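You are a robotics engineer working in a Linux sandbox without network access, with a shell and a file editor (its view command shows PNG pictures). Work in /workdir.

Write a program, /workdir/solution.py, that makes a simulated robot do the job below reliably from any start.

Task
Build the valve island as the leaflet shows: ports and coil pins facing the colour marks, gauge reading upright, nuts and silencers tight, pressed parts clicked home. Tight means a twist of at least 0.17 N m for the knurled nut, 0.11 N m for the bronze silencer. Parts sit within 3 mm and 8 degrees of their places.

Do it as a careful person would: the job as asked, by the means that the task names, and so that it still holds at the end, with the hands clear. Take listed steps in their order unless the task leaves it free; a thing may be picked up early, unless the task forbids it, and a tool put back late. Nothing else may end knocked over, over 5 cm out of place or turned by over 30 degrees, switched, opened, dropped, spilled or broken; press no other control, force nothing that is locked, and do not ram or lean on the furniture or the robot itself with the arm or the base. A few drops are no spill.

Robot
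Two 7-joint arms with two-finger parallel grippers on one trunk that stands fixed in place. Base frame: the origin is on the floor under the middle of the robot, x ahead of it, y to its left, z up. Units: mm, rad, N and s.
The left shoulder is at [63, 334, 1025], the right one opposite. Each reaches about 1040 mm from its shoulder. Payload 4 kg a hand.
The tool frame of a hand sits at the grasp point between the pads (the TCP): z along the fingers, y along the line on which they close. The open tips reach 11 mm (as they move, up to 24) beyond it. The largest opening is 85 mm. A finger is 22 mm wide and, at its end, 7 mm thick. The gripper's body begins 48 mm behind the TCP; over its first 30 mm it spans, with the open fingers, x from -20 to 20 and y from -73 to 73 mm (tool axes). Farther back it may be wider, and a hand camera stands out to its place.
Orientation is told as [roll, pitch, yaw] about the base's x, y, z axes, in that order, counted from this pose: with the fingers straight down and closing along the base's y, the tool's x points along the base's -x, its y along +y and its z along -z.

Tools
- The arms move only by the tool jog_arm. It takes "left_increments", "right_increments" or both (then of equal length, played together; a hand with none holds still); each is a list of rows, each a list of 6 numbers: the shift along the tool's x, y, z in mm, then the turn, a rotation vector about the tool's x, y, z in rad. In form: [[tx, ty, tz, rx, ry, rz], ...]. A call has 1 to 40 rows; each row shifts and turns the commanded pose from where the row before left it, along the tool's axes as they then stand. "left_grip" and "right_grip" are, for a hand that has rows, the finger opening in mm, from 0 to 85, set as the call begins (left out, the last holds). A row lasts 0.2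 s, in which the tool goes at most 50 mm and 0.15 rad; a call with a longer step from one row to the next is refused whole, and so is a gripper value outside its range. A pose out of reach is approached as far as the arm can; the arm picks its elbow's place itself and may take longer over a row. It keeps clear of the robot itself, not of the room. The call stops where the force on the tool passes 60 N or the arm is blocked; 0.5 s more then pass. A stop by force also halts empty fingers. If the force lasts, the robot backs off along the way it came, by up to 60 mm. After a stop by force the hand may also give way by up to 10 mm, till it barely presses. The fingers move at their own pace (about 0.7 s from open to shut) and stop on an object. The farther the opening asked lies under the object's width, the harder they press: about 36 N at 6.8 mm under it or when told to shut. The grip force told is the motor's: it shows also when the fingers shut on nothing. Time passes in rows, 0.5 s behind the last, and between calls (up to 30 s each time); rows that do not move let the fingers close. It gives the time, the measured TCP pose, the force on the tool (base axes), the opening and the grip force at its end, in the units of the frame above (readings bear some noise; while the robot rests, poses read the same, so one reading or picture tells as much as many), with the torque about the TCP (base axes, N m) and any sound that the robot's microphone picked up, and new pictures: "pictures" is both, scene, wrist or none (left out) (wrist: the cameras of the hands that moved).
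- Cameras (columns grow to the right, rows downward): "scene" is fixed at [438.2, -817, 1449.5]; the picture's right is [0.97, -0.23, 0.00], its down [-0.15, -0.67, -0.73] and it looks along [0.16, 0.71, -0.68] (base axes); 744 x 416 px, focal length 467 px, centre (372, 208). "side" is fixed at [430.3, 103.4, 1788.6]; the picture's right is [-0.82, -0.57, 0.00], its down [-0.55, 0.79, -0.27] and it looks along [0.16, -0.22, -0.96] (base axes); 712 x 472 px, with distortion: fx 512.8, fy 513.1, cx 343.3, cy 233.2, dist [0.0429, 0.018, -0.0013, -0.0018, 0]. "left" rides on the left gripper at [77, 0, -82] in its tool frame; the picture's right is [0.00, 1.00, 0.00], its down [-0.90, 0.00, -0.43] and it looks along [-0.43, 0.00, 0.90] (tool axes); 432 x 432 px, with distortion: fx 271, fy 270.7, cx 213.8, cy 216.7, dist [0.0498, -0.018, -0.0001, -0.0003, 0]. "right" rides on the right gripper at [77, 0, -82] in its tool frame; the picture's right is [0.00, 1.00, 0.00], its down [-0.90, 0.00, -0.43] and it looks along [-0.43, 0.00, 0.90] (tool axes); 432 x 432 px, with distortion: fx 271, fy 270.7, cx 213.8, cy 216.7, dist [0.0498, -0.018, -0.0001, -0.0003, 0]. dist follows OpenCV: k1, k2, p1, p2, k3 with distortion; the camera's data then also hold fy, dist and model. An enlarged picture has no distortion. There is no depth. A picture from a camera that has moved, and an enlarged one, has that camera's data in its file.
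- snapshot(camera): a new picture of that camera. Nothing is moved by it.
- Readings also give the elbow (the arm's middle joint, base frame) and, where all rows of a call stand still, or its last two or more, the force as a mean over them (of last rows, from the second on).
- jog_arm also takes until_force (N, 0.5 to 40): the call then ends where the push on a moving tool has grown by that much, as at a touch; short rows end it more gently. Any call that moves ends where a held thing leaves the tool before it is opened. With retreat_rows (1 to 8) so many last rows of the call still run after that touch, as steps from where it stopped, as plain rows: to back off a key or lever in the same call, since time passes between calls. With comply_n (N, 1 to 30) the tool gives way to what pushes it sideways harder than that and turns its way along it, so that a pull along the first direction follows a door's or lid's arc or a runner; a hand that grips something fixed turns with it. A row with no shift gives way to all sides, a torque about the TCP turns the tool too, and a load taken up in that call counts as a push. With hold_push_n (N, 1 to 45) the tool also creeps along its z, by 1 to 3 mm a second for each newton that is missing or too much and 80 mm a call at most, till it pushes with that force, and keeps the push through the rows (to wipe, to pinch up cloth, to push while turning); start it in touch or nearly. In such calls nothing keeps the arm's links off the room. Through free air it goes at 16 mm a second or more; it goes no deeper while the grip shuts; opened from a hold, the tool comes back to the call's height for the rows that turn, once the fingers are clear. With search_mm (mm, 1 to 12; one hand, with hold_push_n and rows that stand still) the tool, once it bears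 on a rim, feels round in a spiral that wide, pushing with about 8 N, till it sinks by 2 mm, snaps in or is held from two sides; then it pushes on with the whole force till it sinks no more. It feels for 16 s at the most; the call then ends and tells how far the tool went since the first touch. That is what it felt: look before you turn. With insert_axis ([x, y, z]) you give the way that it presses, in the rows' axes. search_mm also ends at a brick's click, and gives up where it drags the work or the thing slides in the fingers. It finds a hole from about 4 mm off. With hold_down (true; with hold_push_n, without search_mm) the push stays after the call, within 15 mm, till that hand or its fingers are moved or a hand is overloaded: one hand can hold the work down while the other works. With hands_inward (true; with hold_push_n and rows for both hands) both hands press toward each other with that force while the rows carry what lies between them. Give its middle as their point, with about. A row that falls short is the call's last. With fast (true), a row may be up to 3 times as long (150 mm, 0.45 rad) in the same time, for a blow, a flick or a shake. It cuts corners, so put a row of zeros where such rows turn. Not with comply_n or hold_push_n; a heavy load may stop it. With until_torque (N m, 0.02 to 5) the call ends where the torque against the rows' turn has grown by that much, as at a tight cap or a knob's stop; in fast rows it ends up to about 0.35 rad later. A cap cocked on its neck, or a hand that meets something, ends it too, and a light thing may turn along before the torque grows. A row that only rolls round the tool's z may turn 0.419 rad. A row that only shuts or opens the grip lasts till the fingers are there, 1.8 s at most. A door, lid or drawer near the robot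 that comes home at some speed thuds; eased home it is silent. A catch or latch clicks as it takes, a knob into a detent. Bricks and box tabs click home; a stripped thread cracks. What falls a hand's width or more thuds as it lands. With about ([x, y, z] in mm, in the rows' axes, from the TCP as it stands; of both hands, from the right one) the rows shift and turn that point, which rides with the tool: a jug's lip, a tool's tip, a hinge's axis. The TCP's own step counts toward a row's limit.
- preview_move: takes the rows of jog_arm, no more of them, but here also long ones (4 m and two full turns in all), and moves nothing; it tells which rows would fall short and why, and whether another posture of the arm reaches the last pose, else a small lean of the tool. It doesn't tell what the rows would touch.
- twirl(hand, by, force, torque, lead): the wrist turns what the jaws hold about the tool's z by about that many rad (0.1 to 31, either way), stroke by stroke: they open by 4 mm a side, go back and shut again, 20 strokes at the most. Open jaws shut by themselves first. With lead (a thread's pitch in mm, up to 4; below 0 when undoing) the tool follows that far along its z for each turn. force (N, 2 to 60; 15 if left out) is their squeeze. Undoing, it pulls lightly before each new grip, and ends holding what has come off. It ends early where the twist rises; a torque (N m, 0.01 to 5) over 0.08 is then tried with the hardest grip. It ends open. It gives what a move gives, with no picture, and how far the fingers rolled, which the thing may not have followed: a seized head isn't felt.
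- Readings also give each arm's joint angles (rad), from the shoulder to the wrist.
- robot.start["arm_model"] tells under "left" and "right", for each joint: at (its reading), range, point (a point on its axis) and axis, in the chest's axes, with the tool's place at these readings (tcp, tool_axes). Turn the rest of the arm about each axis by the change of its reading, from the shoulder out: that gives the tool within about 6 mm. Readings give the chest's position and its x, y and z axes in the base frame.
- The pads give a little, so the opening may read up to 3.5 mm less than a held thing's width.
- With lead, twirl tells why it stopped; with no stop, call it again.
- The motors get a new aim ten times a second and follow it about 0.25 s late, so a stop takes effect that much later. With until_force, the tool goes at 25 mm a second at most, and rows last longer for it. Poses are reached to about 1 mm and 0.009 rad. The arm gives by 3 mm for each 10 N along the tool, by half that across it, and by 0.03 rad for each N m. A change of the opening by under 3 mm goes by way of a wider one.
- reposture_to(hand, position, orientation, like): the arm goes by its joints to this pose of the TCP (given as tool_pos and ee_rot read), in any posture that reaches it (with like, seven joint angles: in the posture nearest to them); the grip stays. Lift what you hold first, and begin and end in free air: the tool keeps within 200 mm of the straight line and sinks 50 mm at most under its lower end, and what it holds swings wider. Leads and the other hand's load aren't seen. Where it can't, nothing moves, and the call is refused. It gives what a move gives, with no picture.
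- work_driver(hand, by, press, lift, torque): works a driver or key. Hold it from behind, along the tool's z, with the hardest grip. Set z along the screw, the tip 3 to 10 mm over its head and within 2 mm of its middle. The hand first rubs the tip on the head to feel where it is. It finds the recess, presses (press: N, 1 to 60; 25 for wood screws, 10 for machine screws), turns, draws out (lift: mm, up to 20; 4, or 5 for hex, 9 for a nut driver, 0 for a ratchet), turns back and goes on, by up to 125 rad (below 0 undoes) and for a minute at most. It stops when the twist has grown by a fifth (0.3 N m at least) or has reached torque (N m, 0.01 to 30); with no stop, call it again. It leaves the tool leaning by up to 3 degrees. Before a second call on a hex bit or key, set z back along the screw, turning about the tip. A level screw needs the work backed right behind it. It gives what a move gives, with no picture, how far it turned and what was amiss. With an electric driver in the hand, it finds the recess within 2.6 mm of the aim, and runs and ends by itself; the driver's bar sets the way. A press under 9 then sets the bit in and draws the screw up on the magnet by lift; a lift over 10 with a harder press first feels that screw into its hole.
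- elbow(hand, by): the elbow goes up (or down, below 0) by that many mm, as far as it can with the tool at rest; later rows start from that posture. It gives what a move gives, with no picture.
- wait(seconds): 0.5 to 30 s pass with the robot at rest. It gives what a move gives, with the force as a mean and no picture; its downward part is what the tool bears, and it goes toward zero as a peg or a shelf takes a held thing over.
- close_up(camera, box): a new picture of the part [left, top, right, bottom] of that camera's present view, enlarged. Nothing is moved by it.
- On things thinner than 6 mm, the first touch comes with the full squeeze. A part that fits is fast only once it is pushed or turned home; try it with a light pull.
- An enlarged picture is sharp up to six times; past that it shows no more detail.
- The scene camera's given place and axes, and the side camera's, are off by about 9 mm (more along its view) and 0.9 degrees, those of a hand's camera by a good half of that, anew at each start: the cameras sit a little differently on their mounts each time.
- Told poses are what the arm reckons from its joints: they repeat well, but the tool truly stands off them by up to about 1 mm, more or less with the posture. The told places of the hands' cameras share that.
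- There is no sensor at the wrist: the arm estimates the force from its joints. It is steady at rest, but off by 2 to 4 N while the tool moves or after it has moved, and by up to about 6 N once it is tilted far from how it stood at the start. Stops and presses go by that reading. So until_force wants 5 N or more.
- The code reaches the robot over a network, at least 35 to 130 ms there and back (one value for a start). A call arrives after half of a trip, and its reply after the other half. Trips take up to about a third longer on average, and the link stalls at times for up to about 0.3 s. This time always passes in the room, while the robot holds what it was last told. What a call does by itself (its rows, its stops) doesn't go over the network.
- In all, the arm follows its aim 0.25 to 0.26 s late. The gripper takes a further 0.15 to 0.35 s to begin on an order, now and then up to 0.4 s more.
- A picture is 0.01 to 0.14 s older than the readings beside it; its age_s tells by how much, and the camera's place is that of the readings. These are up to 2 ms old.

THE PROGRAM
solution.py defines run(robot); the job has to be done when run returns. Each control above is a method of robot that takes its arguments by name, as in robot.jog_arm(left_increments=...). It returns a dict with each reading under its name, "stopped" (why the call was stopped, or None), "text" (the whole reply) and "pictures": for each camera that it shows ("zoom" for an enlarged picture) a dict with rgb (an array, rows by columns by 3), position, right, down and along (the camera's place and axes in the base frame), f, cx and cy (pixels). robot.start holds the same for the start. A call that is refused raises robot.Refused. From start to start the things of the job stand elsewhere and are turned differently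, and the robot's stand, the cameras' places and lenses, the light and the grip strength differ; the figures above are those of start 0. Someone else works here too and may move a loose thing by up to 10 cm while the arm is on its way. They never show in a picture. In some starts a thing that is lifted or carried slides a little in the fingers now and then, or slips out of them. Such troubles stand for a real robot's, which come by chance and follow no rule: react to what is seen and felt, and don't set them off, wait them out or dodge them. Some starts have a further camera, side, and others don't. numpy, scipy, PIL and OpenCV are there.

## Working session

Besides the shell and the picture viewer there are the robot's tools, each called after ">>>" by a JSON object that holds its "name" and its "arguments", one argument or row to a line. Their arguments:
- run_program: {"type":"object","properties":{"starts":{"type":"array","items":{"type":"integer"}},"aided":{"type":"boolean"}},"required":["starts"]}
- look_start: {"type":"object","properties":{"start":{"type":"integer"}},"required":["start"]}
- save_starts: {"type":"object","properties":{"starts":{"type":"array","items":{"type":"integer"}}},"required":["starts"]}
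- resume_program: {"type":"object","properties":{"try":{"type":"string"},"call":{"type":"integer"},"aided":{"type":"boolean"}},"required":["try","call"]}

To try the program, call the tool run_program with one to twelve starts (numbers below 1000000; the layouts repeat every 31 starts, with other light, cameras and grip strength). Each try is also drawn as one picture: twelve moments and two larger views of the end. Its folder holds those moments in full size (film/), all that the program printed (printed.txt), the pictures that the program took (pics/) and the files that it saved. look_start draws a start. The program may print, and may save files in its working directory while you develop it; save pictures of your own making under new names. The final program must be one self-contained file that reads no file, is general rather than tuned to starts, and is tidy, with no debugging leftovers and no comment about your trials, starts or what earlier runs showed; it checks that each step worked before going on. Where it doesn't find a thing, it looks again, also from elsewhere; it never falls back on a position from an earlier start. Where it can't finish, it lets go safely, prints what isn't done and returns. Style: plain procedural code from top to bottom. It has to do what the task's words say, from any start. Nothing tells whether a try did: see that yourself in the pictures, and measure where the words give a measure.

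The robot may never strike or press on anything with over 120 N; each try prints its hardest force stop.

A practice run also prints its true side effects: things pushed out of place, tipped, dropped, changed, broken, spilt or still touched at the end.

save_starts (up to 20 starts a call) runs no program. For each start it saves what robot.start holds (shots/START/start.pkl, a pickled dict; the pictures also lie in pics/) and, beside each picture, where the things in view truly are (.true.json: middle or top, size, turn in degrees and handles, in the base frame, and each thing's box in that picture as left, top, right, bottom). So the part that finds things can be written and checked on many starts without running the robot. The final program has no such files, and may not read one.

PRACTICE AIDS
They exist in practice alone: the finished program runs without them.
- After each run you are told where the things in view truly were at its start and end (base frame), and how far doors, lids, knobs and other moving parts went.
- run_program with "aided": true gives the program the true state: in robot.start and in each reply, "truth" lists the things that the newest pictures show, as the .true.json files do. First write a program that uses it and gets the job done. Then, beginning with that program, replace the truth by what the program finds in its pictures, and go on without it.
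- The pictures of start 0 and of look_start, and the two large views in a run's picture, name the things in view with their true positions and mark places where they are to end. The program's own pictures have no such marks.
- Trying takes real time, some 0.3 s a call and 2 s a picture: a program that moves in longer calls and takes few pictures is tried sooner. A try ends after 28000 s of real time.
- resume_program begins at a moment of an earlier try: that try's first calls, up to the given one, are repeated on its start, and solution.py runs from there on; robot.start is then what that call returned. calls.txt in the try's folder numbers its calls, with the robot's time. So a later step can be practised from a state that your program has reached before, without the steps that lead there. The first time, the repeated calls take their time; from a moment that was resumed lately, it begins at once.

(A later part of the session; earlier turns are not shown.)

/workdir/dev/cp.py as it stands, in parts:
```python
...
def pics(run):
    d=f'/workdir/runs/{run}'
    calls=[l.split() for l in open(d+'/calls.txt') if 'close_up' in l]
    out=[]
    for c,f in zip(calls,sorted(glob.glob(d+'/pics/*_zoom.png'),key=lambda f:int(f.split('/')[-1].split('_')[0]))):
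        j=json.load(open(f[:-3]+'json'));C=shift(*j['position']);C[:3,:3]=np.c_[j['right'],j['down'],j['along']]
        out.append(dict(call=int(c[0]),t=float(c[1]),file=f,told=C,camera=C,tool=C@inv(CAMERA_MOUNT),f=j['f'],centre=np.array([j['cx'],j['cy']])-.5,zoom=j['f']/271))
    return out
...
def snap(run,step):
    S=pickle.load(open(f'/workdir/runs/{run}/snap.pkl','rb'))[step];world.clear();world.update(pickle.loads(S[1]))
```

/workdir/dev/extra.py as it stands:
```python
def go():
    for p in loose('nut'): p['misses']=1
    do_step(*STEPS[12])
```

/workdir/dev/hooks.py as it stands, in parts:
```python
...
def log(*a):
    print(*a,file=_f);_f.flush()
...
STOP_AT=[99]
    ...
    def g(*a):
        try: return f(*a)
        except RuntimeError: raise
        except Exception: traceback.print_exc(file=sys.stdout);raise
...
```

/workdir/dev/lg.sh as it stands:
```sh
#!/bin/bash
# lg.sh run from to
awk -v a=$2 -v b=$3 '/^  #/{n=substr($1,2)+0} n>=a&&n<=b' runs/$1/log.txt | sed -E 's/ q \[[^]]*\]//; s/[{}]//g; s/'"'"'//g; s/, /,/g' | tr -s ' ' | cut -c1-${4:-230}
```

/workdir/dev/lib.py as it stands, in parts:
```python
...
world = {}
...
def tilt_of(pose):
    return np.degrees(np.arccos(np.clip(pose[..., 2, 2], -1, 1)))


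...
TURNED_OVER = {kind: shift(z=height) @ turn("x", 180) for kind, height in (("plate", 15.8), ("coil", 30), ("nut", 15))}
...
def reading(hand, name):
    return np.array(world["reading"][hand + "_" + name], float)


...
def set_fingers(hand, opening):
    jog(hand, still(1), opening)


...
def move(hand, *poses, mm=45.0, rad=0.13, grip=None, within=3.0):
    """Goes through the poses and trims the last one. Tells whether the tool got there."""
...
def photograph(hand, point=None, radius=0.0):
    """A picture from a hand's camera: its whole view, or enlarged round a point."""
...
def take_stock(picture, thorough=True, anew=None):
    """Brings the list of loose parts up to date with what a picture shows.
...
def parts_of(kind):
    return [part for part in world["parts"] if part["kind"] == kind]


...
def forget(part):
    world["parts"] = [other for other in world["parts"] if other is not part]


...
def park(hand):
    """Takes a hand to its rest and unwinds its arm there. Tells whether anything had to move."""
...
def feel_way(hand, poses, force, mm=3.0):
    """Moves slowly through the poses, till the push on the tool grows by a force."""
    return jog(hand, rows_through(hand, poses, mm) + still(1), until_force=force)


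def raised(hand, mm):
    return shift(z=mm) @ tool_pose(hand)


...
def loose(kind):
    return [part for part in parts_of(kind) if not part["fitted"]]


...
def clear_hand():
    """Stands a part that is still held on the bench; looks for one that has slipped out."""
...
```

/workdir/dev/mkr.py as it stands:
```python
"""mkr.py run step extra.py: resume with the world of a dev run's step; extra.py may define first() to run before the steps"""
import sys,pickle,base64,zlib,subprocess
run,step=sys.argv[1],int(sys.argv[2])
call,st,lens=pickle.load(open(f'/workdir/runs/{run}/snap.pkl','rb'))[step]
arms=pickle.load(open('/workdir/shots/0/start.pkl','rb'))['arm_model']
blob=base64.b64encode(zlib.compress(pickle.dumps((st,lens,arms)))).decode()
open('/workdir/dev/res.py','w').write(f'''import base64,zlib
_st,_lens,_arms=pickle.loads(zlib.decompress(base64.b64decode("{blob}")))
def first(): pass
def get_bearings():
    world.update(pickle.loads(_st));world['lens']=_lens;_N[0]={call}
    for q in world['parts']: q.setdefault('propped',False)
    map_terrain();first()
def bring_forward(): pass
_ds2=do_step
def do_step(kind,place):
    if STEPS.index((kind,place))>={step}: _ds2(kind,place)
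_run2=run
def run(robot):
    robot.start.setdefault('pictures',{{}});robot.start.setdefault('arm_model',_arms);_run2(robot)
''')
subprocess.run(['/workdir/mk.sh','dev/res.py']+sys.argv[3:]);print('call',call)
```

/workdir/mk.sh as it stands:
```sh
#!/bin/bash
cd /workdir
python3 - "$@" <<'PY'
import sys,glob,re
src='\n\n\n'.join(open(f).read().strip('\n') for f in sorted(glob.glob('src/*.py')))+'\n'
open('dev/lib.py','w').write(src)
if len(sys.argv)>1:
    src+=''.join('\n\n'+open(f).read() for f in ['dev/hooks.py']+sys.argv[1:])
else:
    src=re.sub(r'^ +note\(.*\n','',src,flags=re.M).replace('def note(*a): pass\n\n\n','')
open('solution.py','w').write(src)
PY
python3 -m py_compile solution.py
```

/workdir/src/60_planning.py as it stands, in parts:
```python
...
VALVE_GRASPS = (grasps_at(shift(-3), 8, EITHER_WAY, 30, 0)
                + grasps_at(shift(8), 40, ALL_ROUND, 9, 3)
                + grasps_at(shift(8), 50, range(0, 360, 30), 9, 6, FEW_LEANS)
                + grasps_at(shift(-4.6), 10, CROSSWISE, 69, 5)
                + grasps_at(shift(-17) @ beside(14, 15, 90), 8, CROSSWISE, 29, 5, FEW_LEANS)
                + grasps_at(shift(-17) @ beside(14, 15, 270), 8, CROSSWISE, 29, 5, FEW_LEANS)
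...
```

>>> {"name": "resume_program", "arguments": {
  "try": "036_start654320",
  "call": 120
}}

```text
start 654320: the program ran to its end; ended at 343 s after 37 calls; force stops 0; side effects: none; picture: runs/041_start654320/film.png
truly, at the start (base frame, mm): solenoid coil middle [471.0, -90.0, 755.0], turned -107.0 degrees; solenoid coil middle [547.0, -37.0, 755.0], turned -13.0 degrees; solenoid coil middle [539.0, 236.0, 755.0], turned 115.0 degrees; solenoid coil middle [536.0, -246.0, 755.0], turned -159.0 degrees; red valve middle [637.0, 270.0, 775.0], turned 102.0 degrees; knurled nut middle [620.0, -198.0, 747.0], turned -81.0 degrees; yellow valve middle [791.0, 303.0, 775.0], turned 156.0 degrees; knurled nut middle [566.0, 15.0, 747.0], turned -111.0 degrees; green valve middle [618.0, 450.0, 775.0], turned 120.0 degrees; knurled nut middle [462.0, -200.0, 747.0], turned -62.0 degrees; blue valve middle [494.0, 33.0, 775.0], turned -110.0 degrees; knurled nut middle [574.0, 115.0, 747.0], turned 119.0 degrees; blanking plate middle [534.0, -393.0, 748.0], turned 39.0 degrees; bronze silencer middle [554.0, -180.0, 762.0], turned -23.0 degrees; bronze silencer middle [487.0, -282.0, 762.0], turned 150.0 degrees; air coupling middle [545.0, -131.0, 766.0], turned 131.0 degrees
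truly, at the end (base frame, mm): solenoid coil middle [471.0, -90.0, 755.0], turned -107.0 degrees; solenoid coil middle [547.0, -37.0, 755.0], turned -13.0 degrees; solenoid coil middle [539.0, 236.0, 755.0], turned 115.0 degrees; solenoid coil middle [536.0, -246.0, 755.0], turned -159.0 degrees; red valve middle [664.0, 182.0, 811.0], turned -90.0 degrees; knurled nut middle [620.0, -198.0, 747.0], turned -81.0 degrees; yellow valve middle [664.0, 128.0, 811.0], turned -91.0 degrees; knurled nut middle [566.0, 15.0, 747.0], turned -111.0 degrees; green valve middle [664.0, 74.0, 811.0], turned -90.0 degrees; knurled nut middle [462.0, -200.0, 747.0], turned -62.0 degrees; blue valve middle [494.0, 33.0, 775.0], turned -110.0 degrees; knurled nut middle [574.0, 115.0, 747.0], turned 119.0 degrees; blanking plate middle [534.0, -393.0, 748.0], turned 39.0 degrees; bronze silencer middle [554.0, -180.0, 762.0], turned -23.0 degrees; bronze silencer middle [487.0, -282.0, 762.0], turned 150.0 degrees; air coupling middle [545.0, -131.0, 766.0], turned 131.0 degrees
Not done: dev stop; still to be fitted: blue valve, plate, coil, coil, coil, coil, nut, nut, nut, nut, silencer, silencer, gauge, coupling.
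t 343 real 241 cpu 48 ['2green valvex2']
```

```bash
cd /workdir && dev/lg.sh 041_start654320 85 125 200 | grep -v "propped" | grep -E ">>|pick_up|put_down" ; python3 dev/cp.py 036_start29 225 270 300
```

```text
>> LEG green valve left c18.5 w9 o23/23 -164/-4>-90/40 STAGE [754.9 195.81 752.79] tilt49 score0.38
 #92 pick_up/travel/move left: 28,left_grip: 23.0 t 292.3 [713.4,200.1,842.2] -164/-4 F [1.2,-0.7,-0.5] M 0.06 w 22.8 0.0 el 1113 
 #93 fetch/pick_up/confirm close_up pic3
>> confirm green valve 0.6 0.46 [ 0.12 -0.55 -0.25]
 #94 fetch/pick_up/feel_way left: 9,until_force: 10 t 294.8 [712.3,200.5,807.3] -164/-6 F [0.4,0.1,-1.1] M 0.04 w 22.8 0.1 el 1100 
 #95 fetch/pick_up/set_fingers left: 1,left_grip: 0.0 t 296.2 [712.4,200.5,807.3] -164/-6 F [0.6,-0.1,-1.6] M 0.04 w 8.8 22.6 el 1100 
 #96 put_down/carry/move left: 21 t 301.1 [508.8,165.9,833.1] -90/40 F [0.2,-0.9,-1.1] M 0.0 w 8.8 22.8 el 1130 
 #97 put_down close_up pic4
>> in hand green valve 0.78 [-1.53 -0.07 -0.12] [-0.14 -7.36 0.46]
 #98 put_down/move left: 3 t 303.0 [509.7,164.2,821.1] -90/32 F [2.0,0.5,-1.9] M -0.04 w 8.8 22.9 el 1162 
 #99 put_down/feel_way left: 9,until_force: 6 t 305.4 [508.4,164.4,810.4] -90/33 F [1.4,-0.4,-0.1] M 0.0 w 8.8 22.4 el 1156 STOP ["stopped in row 9 (left hand): the force on the tool changed by as muc
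 #100 put_down/let_go/set_fingers left: 1,left_grip: 23.0 t 306.6 [508.4,164.4,810.4] -90/33 F [1.3,-0.7,-0.8] M 0.01 w 23.6 0.1 el 1156 
 #101 put_down/let_go/move left: 3 t 307.8 [507.7,164.1,880.4] -90/33 F [1.2,0.0,-2.2] M 0.17 w 23.6 0.1 el 1196 
>> LEG green valve left c2.6 w30 o44/39 -30/20>-0/20 [501.2 154.33 740. ] tilt0 score0.54
 #109 pick_up/travel/move left: 8,left_grip: 44.0 t 322.2 [494.8,157.1,850.2] -30/20 F [1.1,-0.3,-0.7] M 0.16 w 44.8 0.0 el 1343 
 #110 fetch/pick_up/confirm close_up pic7
>> confirm green valve 0.62 1.0 [0.02 0.19 0. ]
 #111 fetch/pick_up/feel_way left: 18,until_force: 10 t 326.6 [496.2,158.5,770.3] -30/20 F [0.6,-1.9,0.9] M 0.2 w 44.8 0.1 el 1303 
 #112 fetch/pick_up/set_fingers left: 1,left_grip: 0.0 t 328.4 [496.3,158.3,770.6] -30/20 F [1.0,-3.0,0.6] M 0.11 w 30.0 22.3 el 1303 
>> in hand green valve 0.53 [0.51 0.63 0.42] [-0.15 0.64 0.04]
>> manifold 0.6 0.56 [-0.04 0.26 0.05]
>> above [ 0.48 0.29 13.1 -0. 0. 0.01]
>> touch [-0.62 0.21 0.4 -0. 0. 0.01]
>> bear True 2.41 1.4
>> sits green valve 0.68 [-0.01 -0.1 1.04] [-0.2 -0.07 0.2 ]
230 406.8 [684. 123. 889.] -0/30 2.7
233 409.0 [610. 153. 840.] -18/30 1.0
234 409.3 [610. 153. 840.] -18/30 2.4
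238 418.7 [632. 142. 797.] 0/40 2.4
241 421.2 [611. 126. 840.] 22/30 1.0
242 421.6 [610. 126. 841.] 22/30 2.4
245 427.1 [631. 142. 797.] 0/40 2.4
249 437.8 [543. 174. 795.] -150/-50 1.9
258 458.6 [556. 141. 843.] 90/30 1.0
259 459.0 [556. 141. 843.] 90/30 2.4
263 470.6 [545. 204. 812.] 120/-50 2.2
```

View /workdir/pics/m.png

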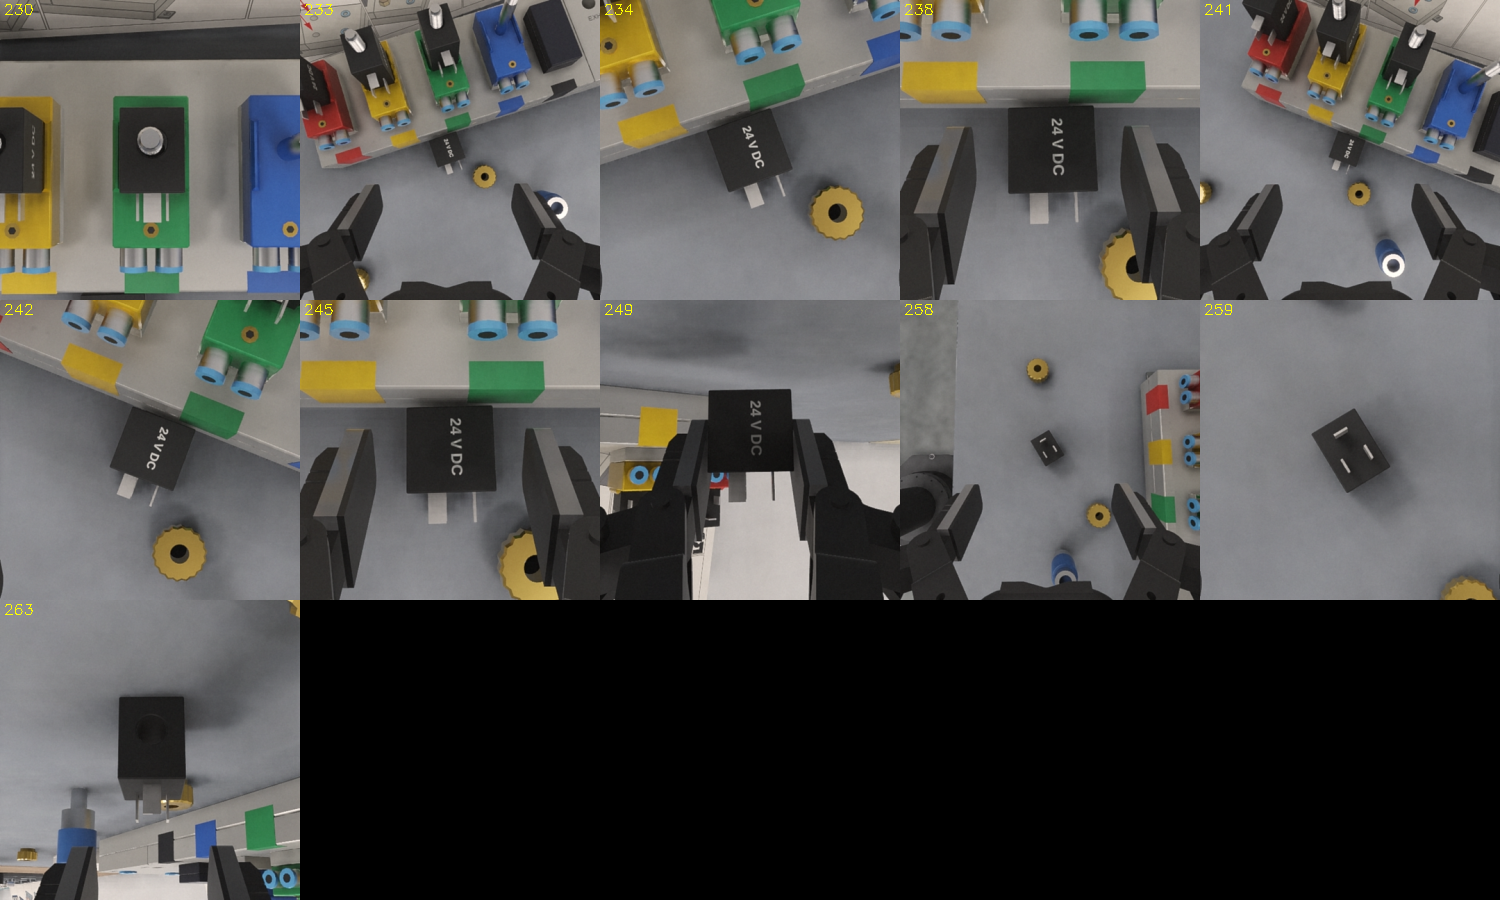

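```bash
cd /workdir && cat > dev/x_b.py <<'EOF'
STOP_AT[0]=10
def first():
    for q in loose('coil'): forget(q)
    take_stock(photograph('left'))
EOF
python3 dev/mkr.py 037_start29 8 dev/x_b.py
```

```text
call 229
```

>>> {"name": "resume_program", "arguments": {
  "try": "036_start29",
  "call": 232
}}

```text
start 29: the program ran to its end; ended at 605 s after 96 calls; force stops 0; side effects: none; picture: runs/042_start29/film.png
truly, at the start (base frame, mm): solenoid coil middle [521.0, 83.0, 755.0], turned -151.0 degrees; solenoid coil middle [561.0, 142.0, 755.0], turned -94.0 degrees; solenoid coil middle [500.0, 154.0, 755.0], turned -77.0 degrees; solenoid coil middle [617.0, 170.0, 755.0], turned -75.0 degrees; red valve middle [517.0, 371.0, 775.0], turned 117.0 degrees; knurled nut middle [617.0, -246.0, 747.0], turned 86.0 degrees; yellow valve middle [705.0, 394.0, 775.0], turned -62.0 degrees; knurled nut middle [546.0, 273.0, 747.0], turned 167.0 degrees; green valve middle [760.0, 486.0, 775.0], turned 110.0 degrees; knurled nut middle [609.0, 113.0, 747.0], turned 176.0 degrees; blue valve middle [733.0, 306.0, 775.0], turned 80.0 degrees; knurled nut middle [632.0, -92.0, 747.0], turned 176.0 degrees; blanking plate middle [547.0, -13.0, 748.0], turned 24.0 degrees; bronze silencer middle [535.0, -222.0, 762.0], turned 109.0 degrees; bronze silencer middle [748.0, -356.0, 762.0], turned -92.0 degrees; air coupling middle [570.0, 70.0, 766.0], turned 165.0 degrees
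truly, at the end (base frame, mm): solenoid coil middle [719.0, 232.0, 819.0], turned -90.0 degrees; solenoid coil middle [719.0, 178.0, 819.0], turned -90.0 degrees; solenoid coil middle [719.0, 123.0, 819.0], turned -90.0 degrees; solenoid coil middle [719.0, 70.0, 819.0], turned -88.0 degrees; red valve middle [714.0, 232.0, 811.0], turned -90.0 degrees; knurled nut middle [617.0, -246.0, 747.0], turned 86.0 degrees; yellow valve middle [714.0, 178.0, 811.0], turned -90.0 degrees; knurled nut middle [546.0, 273.0, 747.0], turned 167.0 degrees; green valve middle [714.0, 124.0, 811.0], turned -90.0 degrees; knurled nut middle [726.0, 232.0, 842.0], turned -152.0 degrees; blue valve middle [714.0, 70.0, 811.0], turned -90.0 degrees; knurled nut middle [632.0, -92.0, 747.0], turned 176.0 degrees; blanking plate middle [718.0, 16.0, 784.0], turned 90.0 degrees; bronze silencer middle [535.0, -222.0, 762.0], turned 109.0 degrees; bronze silencer middle [748.0, -356.0, 762.0], turned -92.0 degrees; air coupling middle [570.0, 70.0, 766.0], turned 165.0 degrees
Not done: dev stop; still to be fitted: nut, nut, nut, silencer, silencer, gauge, coupling.
t 605 real 413 cpu 40 ['8coilx2']
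```

```bash
cd /workdir && grep -E "LEG|pull|reposture|propped|sits|STEP" runs/042_start29/log.txt | cut -c1-200; python3 dev/cp.py 036_start35191 490 565 300
```

```text
== STEP 8 coil call 230 t 408.9 real 246 parts 17
>> propped (144, 28) 0.0 0.0 None None
>> propped (120, 37) 0.0 0.0 None None
>> propped (225, 285) 0.0 0.0 None None
>> LEG coil right c23.9 w30 o44/44 0/40>-90/-50 STAGE [650.26 156.04 750.8 ] tilt90 score0.44
>> propped (215, 46) 0.11 0.0 None None
>> propped (180, 67) 0.11 0.0 None None
>> propped (146, 88) 0.0 0.0 None None
>> LEG coil left c8.8 w22 o36/36 180/-40>-0/50  [ 572.19 -138.55  752.  ] tilt90 score0.62
>> sits coil 0.81 [-0.55  0.14  1.28] [-0.22  0.36  1.62]
== STEP 9 nut call 269 t 495.4 real 320 parts 17
>> propped (415, 287) 0.0 0.0 None None
>> LEG nut left c0.1 w24 o38/38 -60/20>-10/20  [609.64 112.46 740.1 ] tilt0 score0.68
>> sits nut 0.8 [ 0.4  -0.05  0.09] [-0.01  0.02  0.  ]
== STEP 10 nut call 324 t 603.1 real 412 parts 17
490 871.2 [542.  39. 838.] -70/30 2.3
493 876.1 [555.   6. 794.] -70/30 2.3
497 883.0 [701.  34. 894.] -20/30 1.6
541 956.5 [687.  26. 913.] -2/30 2.7
544 960.3 [516. 228. 836.] -13/30 1.0
545 960.9 [517. 228. 836.] -13/30 2.3
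548 971.4 [554. 233. 789.] -80/50 2.3
```

View /workdir/pics/m.png

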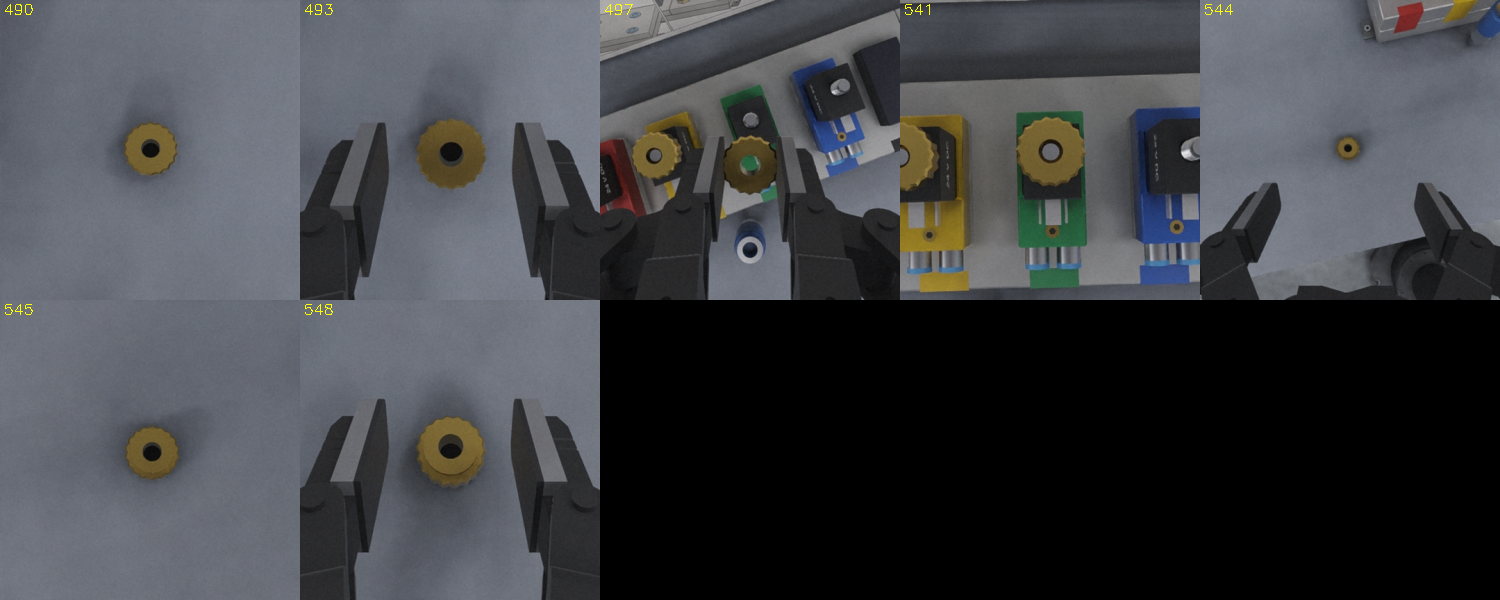

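```bash
cd /workdir && cat > dev/x_b.py <<'EOF'
STOP_AT[0]=13
def first():
    for q in loose('nut'): forget(q)
    take_stock(photograph('left'))
    for q in loose('nut'):
        log('nut tilt',tilt_of(q['pose']))
        if tilt_of(q['pose'])<20: q['pose']=q['pose']@TURNED_OVER['nut']
EOF
python3 dev/mkr.py 037_start35191 12 dev/x_b.py
```

```text
call 425
```

>>> {"name": "resume_program", "arguments": {
  "try": "036_start35191",
  "call": 543
}}

```text
start 35191: the program ran to its end; ended at 1140 s after 96 calls; force stops 0; side effects: none; picture: runs/043_start35191/film.png
truly, at the start (base frame, mm): solenoid coil middle [626.0, -12.0, 755.0], turned -111.0 degrees; solenoid coil middle [509.0, 71.0, 755.0], turned 153.0 degrees; solenoid coil middle [544.0, -131.0, 755.0], turned -137.0 degrees; solenoid coil middle [645.0, -156.0, 755.0], turned 64.0 degrees; red valve middle [774.0, 243.0, 775.0], turned 145.0 degrees; knurled nut middle [574.0, 114.0, 747.0], turned -105.0 degrees; yellow valve middle [573.0, 414.0, 775.0], turned -170.0 degrees; knurled nut middle [577.0, -238.0, 747.0], turned 28.0 degrees; green valve middle [835.0, 400.0, 775.0], turned 69.0 degrees; knurled nut middle [786.0, -190.0, 747.0], turned -167.0 degrees; blue valve middle [627.0, 314.0, 775.0], turned 20.0 degrees; knurled nut middle [539.0, -288.0, 747.0], turned 157.0 degrees; blanking plate middle [555.0, -360.0, 748.0], turned -108.0 degrees; bronze silencer middle [628.0, -257.0, 762.0], turned -113.0 degrees; bronze silencer middle [644.0, -331.0, 762.0], turned 0.0 degrees; air coupling middle [643.0, 55.0, 766.0], turned 165.0 degrees
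truly, at the end (base frame, mm): solenoid coil middle [720.0, 132.0, 819.0], turned -90.0 degrees; solenoid coil middle [719.0, 24.0, 819.0], turned -90.0 degrees; solenoid coil middle [720.0, 78.0, 819.0], turned -90.0 degrees; solenoid coil middle [719.0, -30.0, 819.0], turned -91.0 degrees; red valve middle [714.0, 132.0, 811.0], turned -91.0 degrees; knurled nut middle [726.0, -30.0, 842.0], turned -36.0 degrees; yellow valve middle [714.0, 78.0, 811.0], turned -90.0 degrees; knurled nut middle [726.0, 132.0, 842.0], turned 61.0 degrees; green valve middle [714.0, 24.0, 811.0], turned -90.0 degrees; knurled nut middle [726.0, 24.0, 842.0], turned -54.0 degrees; blue valve middle [714.0, -30.0, 811.0], turned -90.0 degrees; knurled nut middle [726.0, 78.0, 842.0], turned -148.0 degrees; blanking plate middle [718.0, -84.0, 784.0], turned -90.0 degrees; bronze silencer middle [628.0, -257.0, 762.0], turned -113.0 degrees; bronze silencer middle [644.0, -331.0, 762.0], turned 0.0 degrees; air coupling middle [643.0, 55.0, 766.0], turned 165.0 degrees
Not done: dev stop; still to be fitted: silencer, silencer, gauge, coupling.
t 1140 real 930 cpu 28 ['12nutx2']
```

```bash
cd /workdir && grep -E "tilt|LEG|pull|reposture|carry|sits|STEP|twist" runs/043_start35191/log.txt | cut -c1-220
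```

```text
nut tilt 179.99999548225452
== STEP 12 nut call 426 t 960.2 real 742 parts 17
>> LEG nut right c14.8 w24 o38/38 90/50>-60/-40 STAGE [555.93 219.15 755.1 ] tilt180 score0.56
  #437 put_down/carry/move {'right': 30} t 997.3 [567.2, -17.7, 793.2] -60/-40 F [-1.9, -0.2, -3.3] M -0.07 w 23.2 24.6 q [-0.1  1.3 -0.9  1.1  0.2  1.1 -1.5] el 1145  
>> LEG nut left c4.8 w24 o38/38 121/-40>-40/50  [560.92  -8.21 751.9 ] tilt90 score0.55
  #454 lead_in/carry/move {'left': 35} t 1037.7 [695.3, -4.9, 889.2] -40/50 F [1.4, 0.4, -1.6] M -0.08 w 23.2 24.8 q [-0.2  1.6 -1.8  1.7  2.2  1.2 -0.8] el 1002  
>> twist 0.18
>> twist 0.07
>> twist 0.22
>> sits nut 0.78 [ 0.33 -0.17  0.15] [-0.02 -0.06  0.  ]
== STEP 13 silencer call 519 t 1135.1 real 927 parts 17
  #521 park/unwind/reposture {'position': [450.0, 400.0, 1000.0], 'like': [-1.1, 0.6, -1.5, 1.8, 0.7, 1.3, -0.5], 'orientation': [0.0, 0.1, 3.1]} t 1140.0 [449.9, 400.0, 1000.5] 0/5 F [-1.0, -0.7, -0.2] M -0.02 w 84.8 0.
```

```bash
cd /workdir && cat > dev/x_b.py <<'EOF'
STOP_AT[0]=12
def first():
    park('left')
EOF
python3 dev/mkr.py 037_start35191 12 dev/x_b.py; tail -5 runs/036_start35191/calls.txt
```

```text
call 425
558 986.9 s jog_arm
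559 987.6 s jog_arm
560 988.5 s jog_arm
561 989.2 s jog_arm
562 992.4 s jog_arm
```

>>> {"name": "resume_program", "arguments": {
  "try": "036_start35191",
  "call": 562
}}

```text
start 35191: the program ran to its end; ended at 1008 s after 11 calls; force stops 0; side effects: vm nut0 is still touched; picture: runs/044_start35191/film.png
truly, at the start (base frame, mm): solenoid coil middle [626.0, -12.0, 755.0], turned -111.0 degrees; solenoid coil middle [509.0, 71.0, 755.0], turned 153.0 degrees; solenoid coil middle [544.0, -131.0, 755.0], turned -137.0 degrees; solenoid coil middle [645.0, -156.0, 755.0], turned 64.0 degrees; red valve middle [774.0, 243.0, 775.0], turned 145.0 degrees; knurled nut middle [574.0, 114.0, 747.0], turned -105.0 degrees; yellow valve middle [573.0, 414.0, 775.0], turned -170.0 degrees; knurled nut middle [577.0, -238.0, 747.0], turned 28.0 degrees; green valve middle [835.0, 400.0, 775.0], turned 69.0 degrees; knurled nut middle [786.0, -190.0, 747.0], turned -167.0 degrees; blue valve middle [627.0, 314.0, 775.0], turned 20.0 degrees; knurled nut middle [539.0, -288.0, 747.0], turned 157.0 degrees; blanking plate middle [555.0, -360.0, 748.0], turned -108.0 degrees; bronze silencer middle [628.0, -257.0, 762.0], turned -113.0 degrees; bronze silencer middle [644.0, -331.0, 762.0], turned 0.0 degrees; air coupling middle [643.0, 55.0, 766.0], turned 165.0 degrees
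truly, at the end (base frame, mm): solenoid coil middle [720.0, 132.0, 819.0], turned -90.0 degrees; solenoid coil middle [719.0, 24.0, 819.0], turned -90.0 degrees; solenoid coil middle [720.0, 78.0, 819.0], turned -90.0 degrees; solenoid coil middle [719.0, -30.0, 819.0], turned -90.0 degrees; red valve middle [714.0, 132.0, 811.0], turned -91.0 degrees; knurled nut middle [447.0, 400.0, 976.0], turned 148.0 degrees; yellow valve middle [714.0, 78.0, 811.0], turned -90.0 degrees; knurled nut middle [726.0, 132.0, 842.0], turned 61.0 degrees; green valve middle [714.0, 24.0, 811.0], turned -90.0 degrees; knurled nut middle [726.0, 24.0, 842.0], turned -54.0 degrees; blue valve middle [714.0, -30.0, 811.0], turned -90.0 degrees; knurled nut middle [726.0, 78.0, 842.0], turned -148.0 degrees; blanking plate middle [718.0, -84.0, 784.0], turned -90.0 degrees; bronze silencer middle [628.0, -257.0, 762.0], turned -113.0 degrees; bronze silencer middle [644.0, -331.0, 762.0], turned 0.0 degrees; air coupling middle [643.0, 55.0, 766.0], turned 165.0 degrees
Not done: dev stop; still to be fitted: nut, silencer, silencer, gauge, coupling.
t 1008 real 48 cpu 3 []
```

```bash
cd /workdir && cat runs/044_start35191/log.txt | sed -E "s/'orientation[^}]*\}//; s/ F \[.*q \[/ q [/" | cut -c1-260; python3 dev/cp.py 036_start48279 100 120 300; grep STEP runs/037_start48279/log.txt | head -6; grep STEP runs/037_start1003/log.txt | sed -n 9,11p
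```

```text
  #427 unwind/<genexpr>/reposture {'position': [492.0, 460.8, 971.9], 'like': [0.5, 0.5, 1.4, 1.9, 2.2, -1.2, -1.9],  t 994.4 [491.4, 461.0, 971.7] 3/18 q [ 0.5  0.5  1.4  1.9  2.2 -1.2 -2. ] el 1383  
  #428 unwind/<genexpr>/reposture {'position': [518.9, 521.9, 979.0], 'like': [0.2, 0.4, 1.1, 2.0, 2.0, -0.9, -1.8],  t 996.0 [518.3, 521.9, 978.8] 9/32 q [ 0.2  0.4  1.1  2.   2.  -0.9 -1.8] el 1412  
  #429 unwind/<genexpr>/reposture {'position': [526.3, 581.1, 1005.6], 'like': [-0.1, 0.3, 0.8, 2.1, 1.9, -0.6, -1.6],  t 997.5 [526.6, 581.0, 1005.9] 15/43 q [-0.1  0.3  0.8  2.   1.9 -0.6 -1.6] el 1428  
  #430 unwind/<genexpr>/reposture {'position': [518.6, 628.1, 1032.3], 'like': [-0.3, 0.2, 0.5, 2.1, 1.7, -0.4, -1.5],  t 999.1 [518.5, 627.9, 1032.8] 20/49 q [-0.3  0.2  0.5  2.1  1.7 -0.4 -1.5] el 1437  
  #431 unwind/<genexpr>/reposture {'position': [506.4, 654.4, 1045.4], 'like': [-0.5, 0.2, 0.1, 2.1, 1.5, -0.1, -1.3],  t 1000.7 [506.1, 654.4, 1045.4] 24/50 q [-0.5  0.2  0.1  2.1  1.5 -0.1 -1.3] el 1440  
  #432 unwind/<genexpr>/reposture {'position': [498.6, 655.7, 1039.2], 'like': [-0.7, 0.2, -0.2, 2.1, 1.3, 0.2, -1.1],  t 1002.2 [498.3, 655.0, 1039.4] 24/46 q [-0.7  0.2 -0.1  2.1  1.3  0.2 -1.1] el 1440  
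  #433 unwind/<genexpr>/reposture {'position': [496.8, 628.5, 1016.5], 'like': [-0.9, 0.2, -0.5, 2.0, 1.2, 0.5, -1.0],  t 1003.7 [497.1, 628.5, 1016.2] 23/38 q [-0.8  0.2 -0.5  2.   1.2  0.4 -1. ] el 1435  
  #434 unwind/<genexpr>/reposture {'position': [495.3, 570.8, 988.8], 'like': [-1.0, 0.3, -0.8, 2.0, 1.0, 0.7, -0.8],  t 1005.2 [495.5, 571.1, 988.8] 19/27 q [-0.9  0.3 -0.8  2.   1.   0.7 -0.8] el 1426  
  #435 unwind/<genexpr>/reposture {'position': [483.3, 488.0, 976.5], 'like': [-1.0, 0.5, -1.1, 1.9, 0.8, 1.0, -0.7],  t 1006.8 [483.4, 488.1, 976.4] 11/16 q [-1.   0.4 -1.1  1.9  0.8  1.  -0.6] el 1409  
  #436 unwind/<genexpr>/reposture {'position': [450.8, 399.6, 1000.0], 'like': [-1.1, 0.6, -1.5, 1.8, 0.7, 1.3, -0.5],  t 1008.4 [451.1, 400.0, 999.6] -0/5 q [-1.1  0.6 -1.4  1.8  0.6  1.2 -0.4] el 1383  
== STEP 12 nut call 436 t 1008.4 real 48 parts 17
106 180.4 [728.  23. 863.] -0/30 2.6
109 183.5 [676. 249. 848.] -8/30 1.0
110 183.9 [676. 249. 848.] -8/30 2.3
113 202.0 [717. 244. 850.] 11/10 2.8
== STEP 0 red valve call 47 t 75.7 real 101 parts 17
== STEP 1 yellow valve call 69 t 123.9 real 140 parts 17
== STEP 2 green valve call 88 t 152.7 real 174 parts 17
== STEP 3 blue valve call 106 t 179.4 real 205 parts 17
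== STEP 4 plate call 156 t 276.8 real 311 parts 17
== STEP 5 coil call 175 t 299.6 real 330 parts 17
== STEP 8 coil call 235 t 415.8 real 461 parts 17
== STEP 9 nut call 272 t 478.6 real 525 parts 17
== STEP 10 nut call 320 t 573.7 real 628 parts 17
```

View /workdir/pics/m.png

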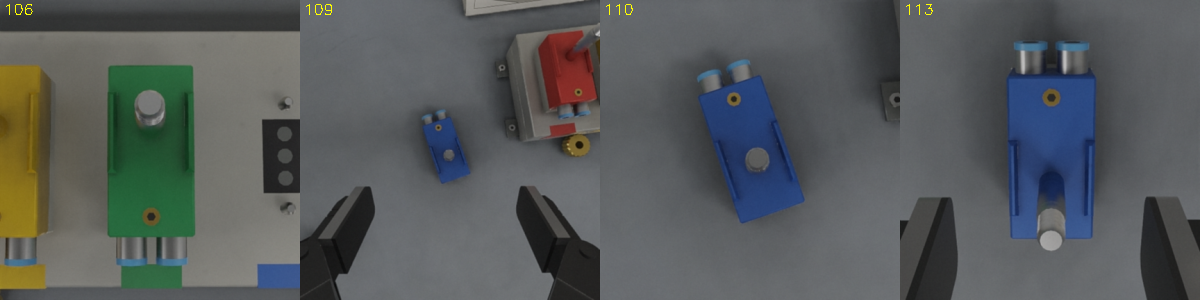

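```bash
cd /workdir && python3 - <<'EOF'
import sys;sys.path.insert(0,'/workdir/dev')
from cp import *
P={p['call']:p for p in pics('036_start48279')}
snap('037_start48279',3)
q=parts_of('blue valve')[0];T=inv(q['pose'])@P[113]['tool']
i=min(range(len(VALVE_GRASPS)),key=lambda i:norm(VALVE_GRASPS[i]['tool'][:3,:3]-T[:3,:3])*50+norm(VALVE_GRASPS[i]['tool'][:2,3]-T[:2,3])+abs(VALVE_GRASPS[i]['width']-30))
print(i,T,VALVE_GRASPS[i]['tool'])
open('dev/x_b.py','w').write(f'''STOP_AT[0]=4
def first():
    forget(parts_of('blue valve')[0]);g=VALVE_GRASPS[{i}]
    world['load']=dict(hand='left',kind='blue valve',grasp=g,held=g['tool']);log(world['reading']['text']);clear_hand()
''')
EOF
python3 dev/mkr.py 037_start48279 3 dev/x_b.py
```

```text
53 [[ -0.99   0.    -0.17  -0.56]
 [ -0.     1.     0.    -0.99]
 [  0.17   0.    -0.99 109.95]
 [  0.     0.     0.     1.  ]] [[-0.98  0.   -0.17 -0.92]
 [ 0.    1.    0.   -0.  ]
 [ 0.17  0.   -0.98 31.11]
 [ 0.    0.    0.    1.  ]]
call 106
```

>>> {"name": "resume_program", "arguments": {
  "try": "036_start48279",
  "call": 116
}}

```text
start 48279: the program ran to its end; ended at 262 s after 27 calls; force stops 0; side effects: none; picture: runs/045_start48279/film.png
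truly, at the start (base frame, mm): solenoid coil middle [628.0, 386.0, 755.0], turned -38.0 degrees; solenoid coil middle [579.0, -133.0, 755.0], turned 97.0 degrees; solenoid coil middle [638.0, 36.0, 755.0], turned 86.0 degrees; solenoid coil middle [581.0, -13.0, 755.0], turned 5.0 degrees; red valve middle [575.0, 257.0, 775.0], turned -27.0 degrees; knurled nut middle [704.0, 105.0, 747.0], turned 116.0 degrees; yellow valve middle [894.0, 380.0, 775.0], turned -52.0 degrees; knurled nut middle [644.0, -49.0, 747.0], turned -58.0 degrees; green valve middle [751.0, 323.0, 775.0], turned -112.0 degrees; knurled nut middle [538.0, -78.0, 747.0], turned -146.0 degrees; blue valve middle [720.0, 245.0, 775.0], turned 101.0 degrees; knurled nut middle [631.0, -145.0, 747.0], turned -64.0 degrees; blanking plate middle [556.0, -294.0, 748.0], turned 135.0 degrees; bronze silencer middle [659.0, -97.0, 762.0], turned -47.0 degrees; bronze silencer middle [581.0, -226.0, 762.0], turned -55.0 degrees; air coupling middle [701.0, -195.0, 766.0], turned 63.0 degrees
truly, at the end (base frame, mm): solenoid coil middle [628.0, 386.0, 755.0], turned -38.0 degrees; solenoid coil middle [579.0, -133.0, 755.0], turned 97.0 degrees; solenoid coil middle [638.0, 36.0, 755.0], turned 86.0 degrees; solenoid coil middle [581.0, -13.0, 755.0], turned 5.0 degrees; red valve middle [764.0, 132.0, 811.0], turned -90.0 degrees; knurled nut middle [704.0, 105.0, 747.0], turned 116.0 degrees; yellow valve middle [764.0, 78.0, 811.0], turned -90.0 degrees; knurled nut middle [644.0, -49.0, 747.0], turned -58.0 degrees; green valve middle [764.0, 24.0, 811.0], turned -90.0 degrees; knurled nut middle [538.0, -78.0, 747.0], turned -146.0 degrees; blue valve middle [764.0, -30.0, 811.0], turned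 -90.0 degrees; knurled nut middle [631.0, -145.0, 747.0], turned -64.0 degrees; blanking plate middle [556.0, -294.0, 748.0], turned 135.0 degrees; bronze silencer middle [659.0, -97.0, 762.0], turned -47.0 degrees; bronze silencer middle [581.0, -226.0, 762.0], turned -55.0 degrees; air coupling middle [701.0, -195.0, 766.0], turned 63.0 degrees
Not done: dev stop; still to be fitted: plate, coil, coil, coil, coil, nut, nut, nut, nut, silencer, silencer, gauge, coupling.
t 262 real 59 cpu 10 []
```

```bash
cd /workdir && head -8 runs/045_start48279/log.txt | cut -c1-150; dev/lg.sh 045_start48279 106 140 180 | grep -E ">>|put_down|clear"; python3 dev/cp.py 036_start1003 255 276 300; cat runs/040_start1003/printed.txt | head -12 | cut -c1-200
```

```text
clock: 214.0
left_tool_pos: [605.7, 120.8, 795.7]
left_ee_rot: [0.003, 0.176, 1.045]
left_contact_force: [-0.8, 2.7, -3.5]
left_moment: [-0.36, -0.02, 0.16]
left_width: 30.0
left_finger_force: 35.3
left_joint angles: [-0.202, 1.297, -1.286, 1.215, 1.045, 1.346, 1.183]
 #107 put_down/carry/move left: 4 t 216.0 [607.1,121.0,796.7] -120/10 F [0.5,1.1,-3.0] M 0.13 w 30.0 34.8 el 1143 
 #108 first/clear_hand/put_down close_up pic0
>> in hand blue valve 0.52 [ 0.03 0.36 -0.14] [-0.15 -0.4 -0.09]
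 #109 clear_hand/put_down/move left: 2 t 218.3 [605.6,121.3,782.6] -120/10 F [-0.3,2.8,-3.0] M 0.05 w 30.0 34.4 el 1138 
 #110 clear_hand/put_down/feel_way left: 11,until_force: 6 t 220.9 [606.4,122.6,771.4] -120/10 F [0.5,1.3,-1.9] M 0.16 w 30.0 35.2 el 1129 STOP ["stopped in row 10 (left hand): the
 #111 put_down/let_go/set_fingers left: 1,left_grip: 44.0 t 222.1 [606.4,122.4,771.5] -120/9 F [0.2,1.2,-1.5] M 0.17 w 44.3 0.1 el 1130 
 #112 put_down/let_go/move left: 3 t 223.3 [606.1,122.3,841.6] -120/9 F [1.0,3.2,-1.5] M 0.15 w 44.3 0.0 el 1172 
>> propped (330,134) 0.0 0.0 None None
>> propped (365,192) 0.0 0.0 None None
>> propped (407,257) 0.0 0.0 None None
>> propped (113,344) 0.0 0.0 None None
>> LEG blue valve right c1.9 w30 o44/39 60/20>-0/20 [607.51 124.41 740. ] tilt0 score0.59
>> confirm blue valve 0.65 1.0 [-0.08 0.45 0. ]
>> in hand blue valve 0.57 [ 0.21 0.26 -7.9 ] [ 0.13 2.57 -0.15]
>> manifold 0.71 0.66 [0.3 0.37 0. ]
>> above [ 0.22 0.45 13.35 0.01 0. -0. ]
>> touch [ 0.22 0.55 4.95 0.01 0. -0. ]
>> search [ 0.11 -0.09 0.03 0. 0. -0. ]
>> bear True 2.05 0.2
>> sits blue valve 0.71 [-0.45 -0.28 1.05] [ 0.08 0.22 -0.03]
256 457.9 [635. -80. 888.] -0/30 2.6
259 473.1 [ 748. -507.  837.] 10/30 1.0
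260 473.9 [ 748. -507.  838.] 10/30 2.3
263 477.9 [ 781. -502.  794.] 10/30 2.2
267 488.9 [668.  58. 892.] 70/30 1.5
275 514.5 [667.  57. 889.] 70/30 1.5
clock: 509.4
right_tool_pos: [673.3, 75.0, 870.9]
right_ee_rot: [0.011, 0.536, -1.918]
right_contact_force: [0.6, 5.8, 7.7]
right_mean force: [0.51, -0.73, 6.2]
right_moment: [-0.04, -0.24, -0.1]
right_width: 23.1
right_finger_force: 40.7
right_joint angles: [0.0, 1.225, -1.225, 1.105, 0.983, 0.913, 0.255]
right_elbow: [454.0, -338.9, 1173.0]
right joints allow a turn about the tool's z of: [4.363, -2.967]
the right tool went since the first touch: [-0.3, -0.3, -0.5]
```

```bash
cd /workdir && grep -E "clock|left_width|left_tool_pos|left_contact|stop" runs/039_start48279/printed.txt | head -30 | cut -c1-160; tail -12 runs/039_start48279/solution.py; sed -n 113,126p runs/036_start48279/calls.txt; head -3 runs/039_start48279/calls.txt;  head -3 runs/045_start48279/calls.txt
```

```text
clock: 214.0
left_tool_pos: [609.0, 123.1, 820.2]
left_contact_force: [-4.2, 10.4, 36.0]
left_width: 7.6
def run(robot):
    print("\n".join(l for l in robot.start["text"].split("\n") if not l.startswith(("right_","chest")))[:1500])
113 202.0 s close_up
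114 206.3 s jog_arm
115 208.2 s jog_arm
116 214.0 s jog_arm
117 215.3 s jog_arm
118 216.9 s jog_arm
119 217.9 s jog_arm
120 218.9 s jog_arm
121 219.8 s jog_arm
122 219.9 s close_up
123 221.9 s jog_arm
124 223.1 s jog_arm
125 224.2 s jog_arm
126 225.5 s jog_arm
1 5.8 s jog_arm
2 10.5 s reposture_to
3 16.3 s jog_arm
1 5.8 s jog_arm
2 10.5 s reposture_to
3 16.3 s jog_arm
```

```bash
cd /workdir && cat > dev/x_b.py <<'EOF'
STOP_AT[0]=4
def first():
    forget(parts_of('blue valve')[0]);g=VALVE_GRASPS[53];h='left'
    if reading(h,'width')>20:
        feel_way(h,[raised(h,-28)],6,2.0);set_fingers(h,44);move(h,raised(h,48));set_fingers(h,0);move(h,raised(h,5))
    world['load']=dict(hand='left',kind='blue valve',grasp=g,held=g['tool']);clear_hand()
EOF
python3 dev/mkr.py 037_start48279 3 dev/x_b.py
```

```text
call 106
```

>>> {"name": "resume_program", "arguments": {
  "try": "036_start48279",
  "call": 116
}}

```text
start 48279: the program ran to its end; ended at 265 s after 30 calls; force stops 0; side effects: none; picture: runs/046_start48279/film.png
truly, at the start (base frame, mm): solenoid coil middle [628.0, 386.0, 755.0], turned -38.0 degrees; solenoid coil middle [579.0, -133.0, 755.0], turned 97.0 degrees; solenoid coil middle [638.0, 36.0, 755.0], turned 86.0 degrees; solenoid coil middle [581.0, -13.0, 755.0], turned 5.0 degrees; red valve middle [575.0, 257.0, 775.0], turned -27.0 degrees; knurled nut middle [704.0, 105.0, 747.0], turned 116.0 degrees; yellow valve middle [894.0, 380.0, 775.0], turned -52.0 degrees; knurled nut middle [644.0, -49.0, 747.0], turned -58.0 degrees; green valve middle [751.0, 323.0, 775.0], turned -112.0 degrees; knurled nut middle [538.0, -78.0, 747.0], turned -146.0 degrees; blue valve middle [720.0, 245.0, 775.0], turned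 101.0 degrees; knurled nut middle [631.0, -145.0, 747.0], turned -64.0 degrees; blanking plate middle [556.0, -294.0, 748.0], turned 135.0 degrees; bronze silencer middle [659.0, -97.0, 762.0], turned -47.0 degrees; bronze silencer middle [581.0, -226.0, 762.0], turned -55.0 degrees; air coupling middle [701.0, -195.0, 766.0], turned 63.0 degrees
truly, at the end (base frame, mm): solenoid coil middle [628.0, 386.0, 755.0], turned -38.0 degrees; solenoid coil middle [579.0, -133.0, 755.0], turned 97.0 degrees; solenoid coil middle [638.0, 36.0, 755.0], turned 86.0 degrees; solenoid coil middle [581.0, -13.0, 755.0], turned 5.0 degrees; red valve middle [764.0, 132.0, 811.0], turned -90.0 degrees; knurled nut middle [704.0, 105.0, 747.0], turned 116.0 degrees; yellow valve middle [764.0, 78.0, 811.0], turned -90.0 degrees; knurled nut middle [644.0, -49.0, 747.0], turned -58.0 degrees; green valve middle [764.0, 24.0, 811.0], turned -90.0 degrees; knurled nut middle [538.0, -78.0, 747.0], turned -146.0 degrees; blue valve middle [764.0, -30.0, 811.0], turned -90.0 degrees; knurled nut middle [631.0, -145.0, 747.0], turned -64.0 degrees; blanking plate middle [556.0, -294.0, 748.0], turned 135.0 degrees; bronze silencer middle [659.0, -97.0, 762.0], turned -47.0 degrees; bronze silencer middle [581.0, -226.0, 762.0], turned -55.0 degrees; air coupling middle [701.0, -195.0, 766.0], turned 63.0 degrees
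Not done: dev stop; still to be fitted: plate, coil, coil, coil, coil, nut, nut, nut, nut, silencer, silencer, gauge, coupling.
t 265 real 60 cpu 10 ['#112 stopped in row 3 (left hand): the held thing left ']
```

```bash
cd /workdir && dev/lg.sh 046_start48279 106 140 180 | grep -v propped | grep -E ">>|put_down|clear|first"; python3 dev/cp.py 036_start1003 259 276 300; grep -A12 "STEP 9" runs/037_start1003/log.txt | grep LEG
```

```text
 #107 get_bearings/first/feel_way left: 15,until_force: 6 t 218.4 [606.8,120.8,771.4] -120/10 F [0.7,1.2,-2.0] M 0.14 w 30.0 34.8 el 1128 STOP ["stopped in row 15 (left hand): the 
 #108 get_bearings/first/set_fingers left: 1,left_grip: 44.0 t 219.6 [606.8,120.8,771.4] -120/10 F [0.6,0.8,-2.4] M 0.14 w 44.3 0.1 el 1128 
 #109 get_bearings/first/move left: 3 t 220.8 [606.9,121.1,818.8] -120/10 F [1.4,0.9,-1.9] M 0.11 w 44.3 0.1 el 1157 
 #110 get_bearings/first/set_fingers left: 1,left_grip: 0.0 t 222.4 [607.0,121.0,819.0] -120/10 F [0.7,0.6,-1.0] M 0.11 w 0.0 25.0 el 1157 
 #111 get_bearings/first/move left: 2 t 223.3 [606.6,121.2,824.0] -120/10 F [0.5,2.4,-1.2] M 0.16 w 0.0 24.8 el 1160 
 #112 first/clear_hand/move left: 3 t 224.4 [608.4,121.0,868.9] -120/10 F [2.2,1.5,0.2] M 0.05 w 0.0 27.5 el 1181 STOP [stopped in row 3 (left hand): the held thing left the tool; 
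 #116 first/clear_hand/look_at close_up pic0
>> LEG blue valve right c1.9 w30 o44/39 61/20>-0/20 [608.73 124.35 740. ] tilt0 score0.56
>> confirm blue valve 0.66 1.0 [0.26 0.26 0. ]
>> in hand blue valve 0.53 [ 0.62 0.03 -0.01] [ 0.4 0.88 -0.04]
>> manifold 0.72 0.63 [ 0.12 0.32 -0.04]
>> above [-0.31 -0.05 13.44 0. 0. 0. ]
>> touch [-0.2 -0. 0.71 0. 0. 0. ]
>> bear True 2.75 2.5
>> sits blue valve 0.71 [-0.27 -0.33 1.18] [0.13 0.21 0.3 ]
259 473.1 [ 748. -507.  837.] 10/30 1.0
260 473.9 [ 748. -507.  838.] 10/30 2.3
263 477.9 [ 781. -502.  794.] 10/30 2.2
267 488.9 [668.  58. 892.] 70/30 1.5
275 514.5 [667.  57. 889.] 70/30 1.5
>> LEG nut right c0.4 w24 o38/38 50/30>70/30  [ 570.38 -270.77  740.1 ] tilt0 score0.64
```

```bash
cd /workdir && sed -i 's/move(h,raised(h,48))/move(h,raised(h,44)@shift(-9))/' dev/x_b.py && python3 dev/mkr.py 037_start48279 3 dev/x_b.py
```

```text
call 106
```

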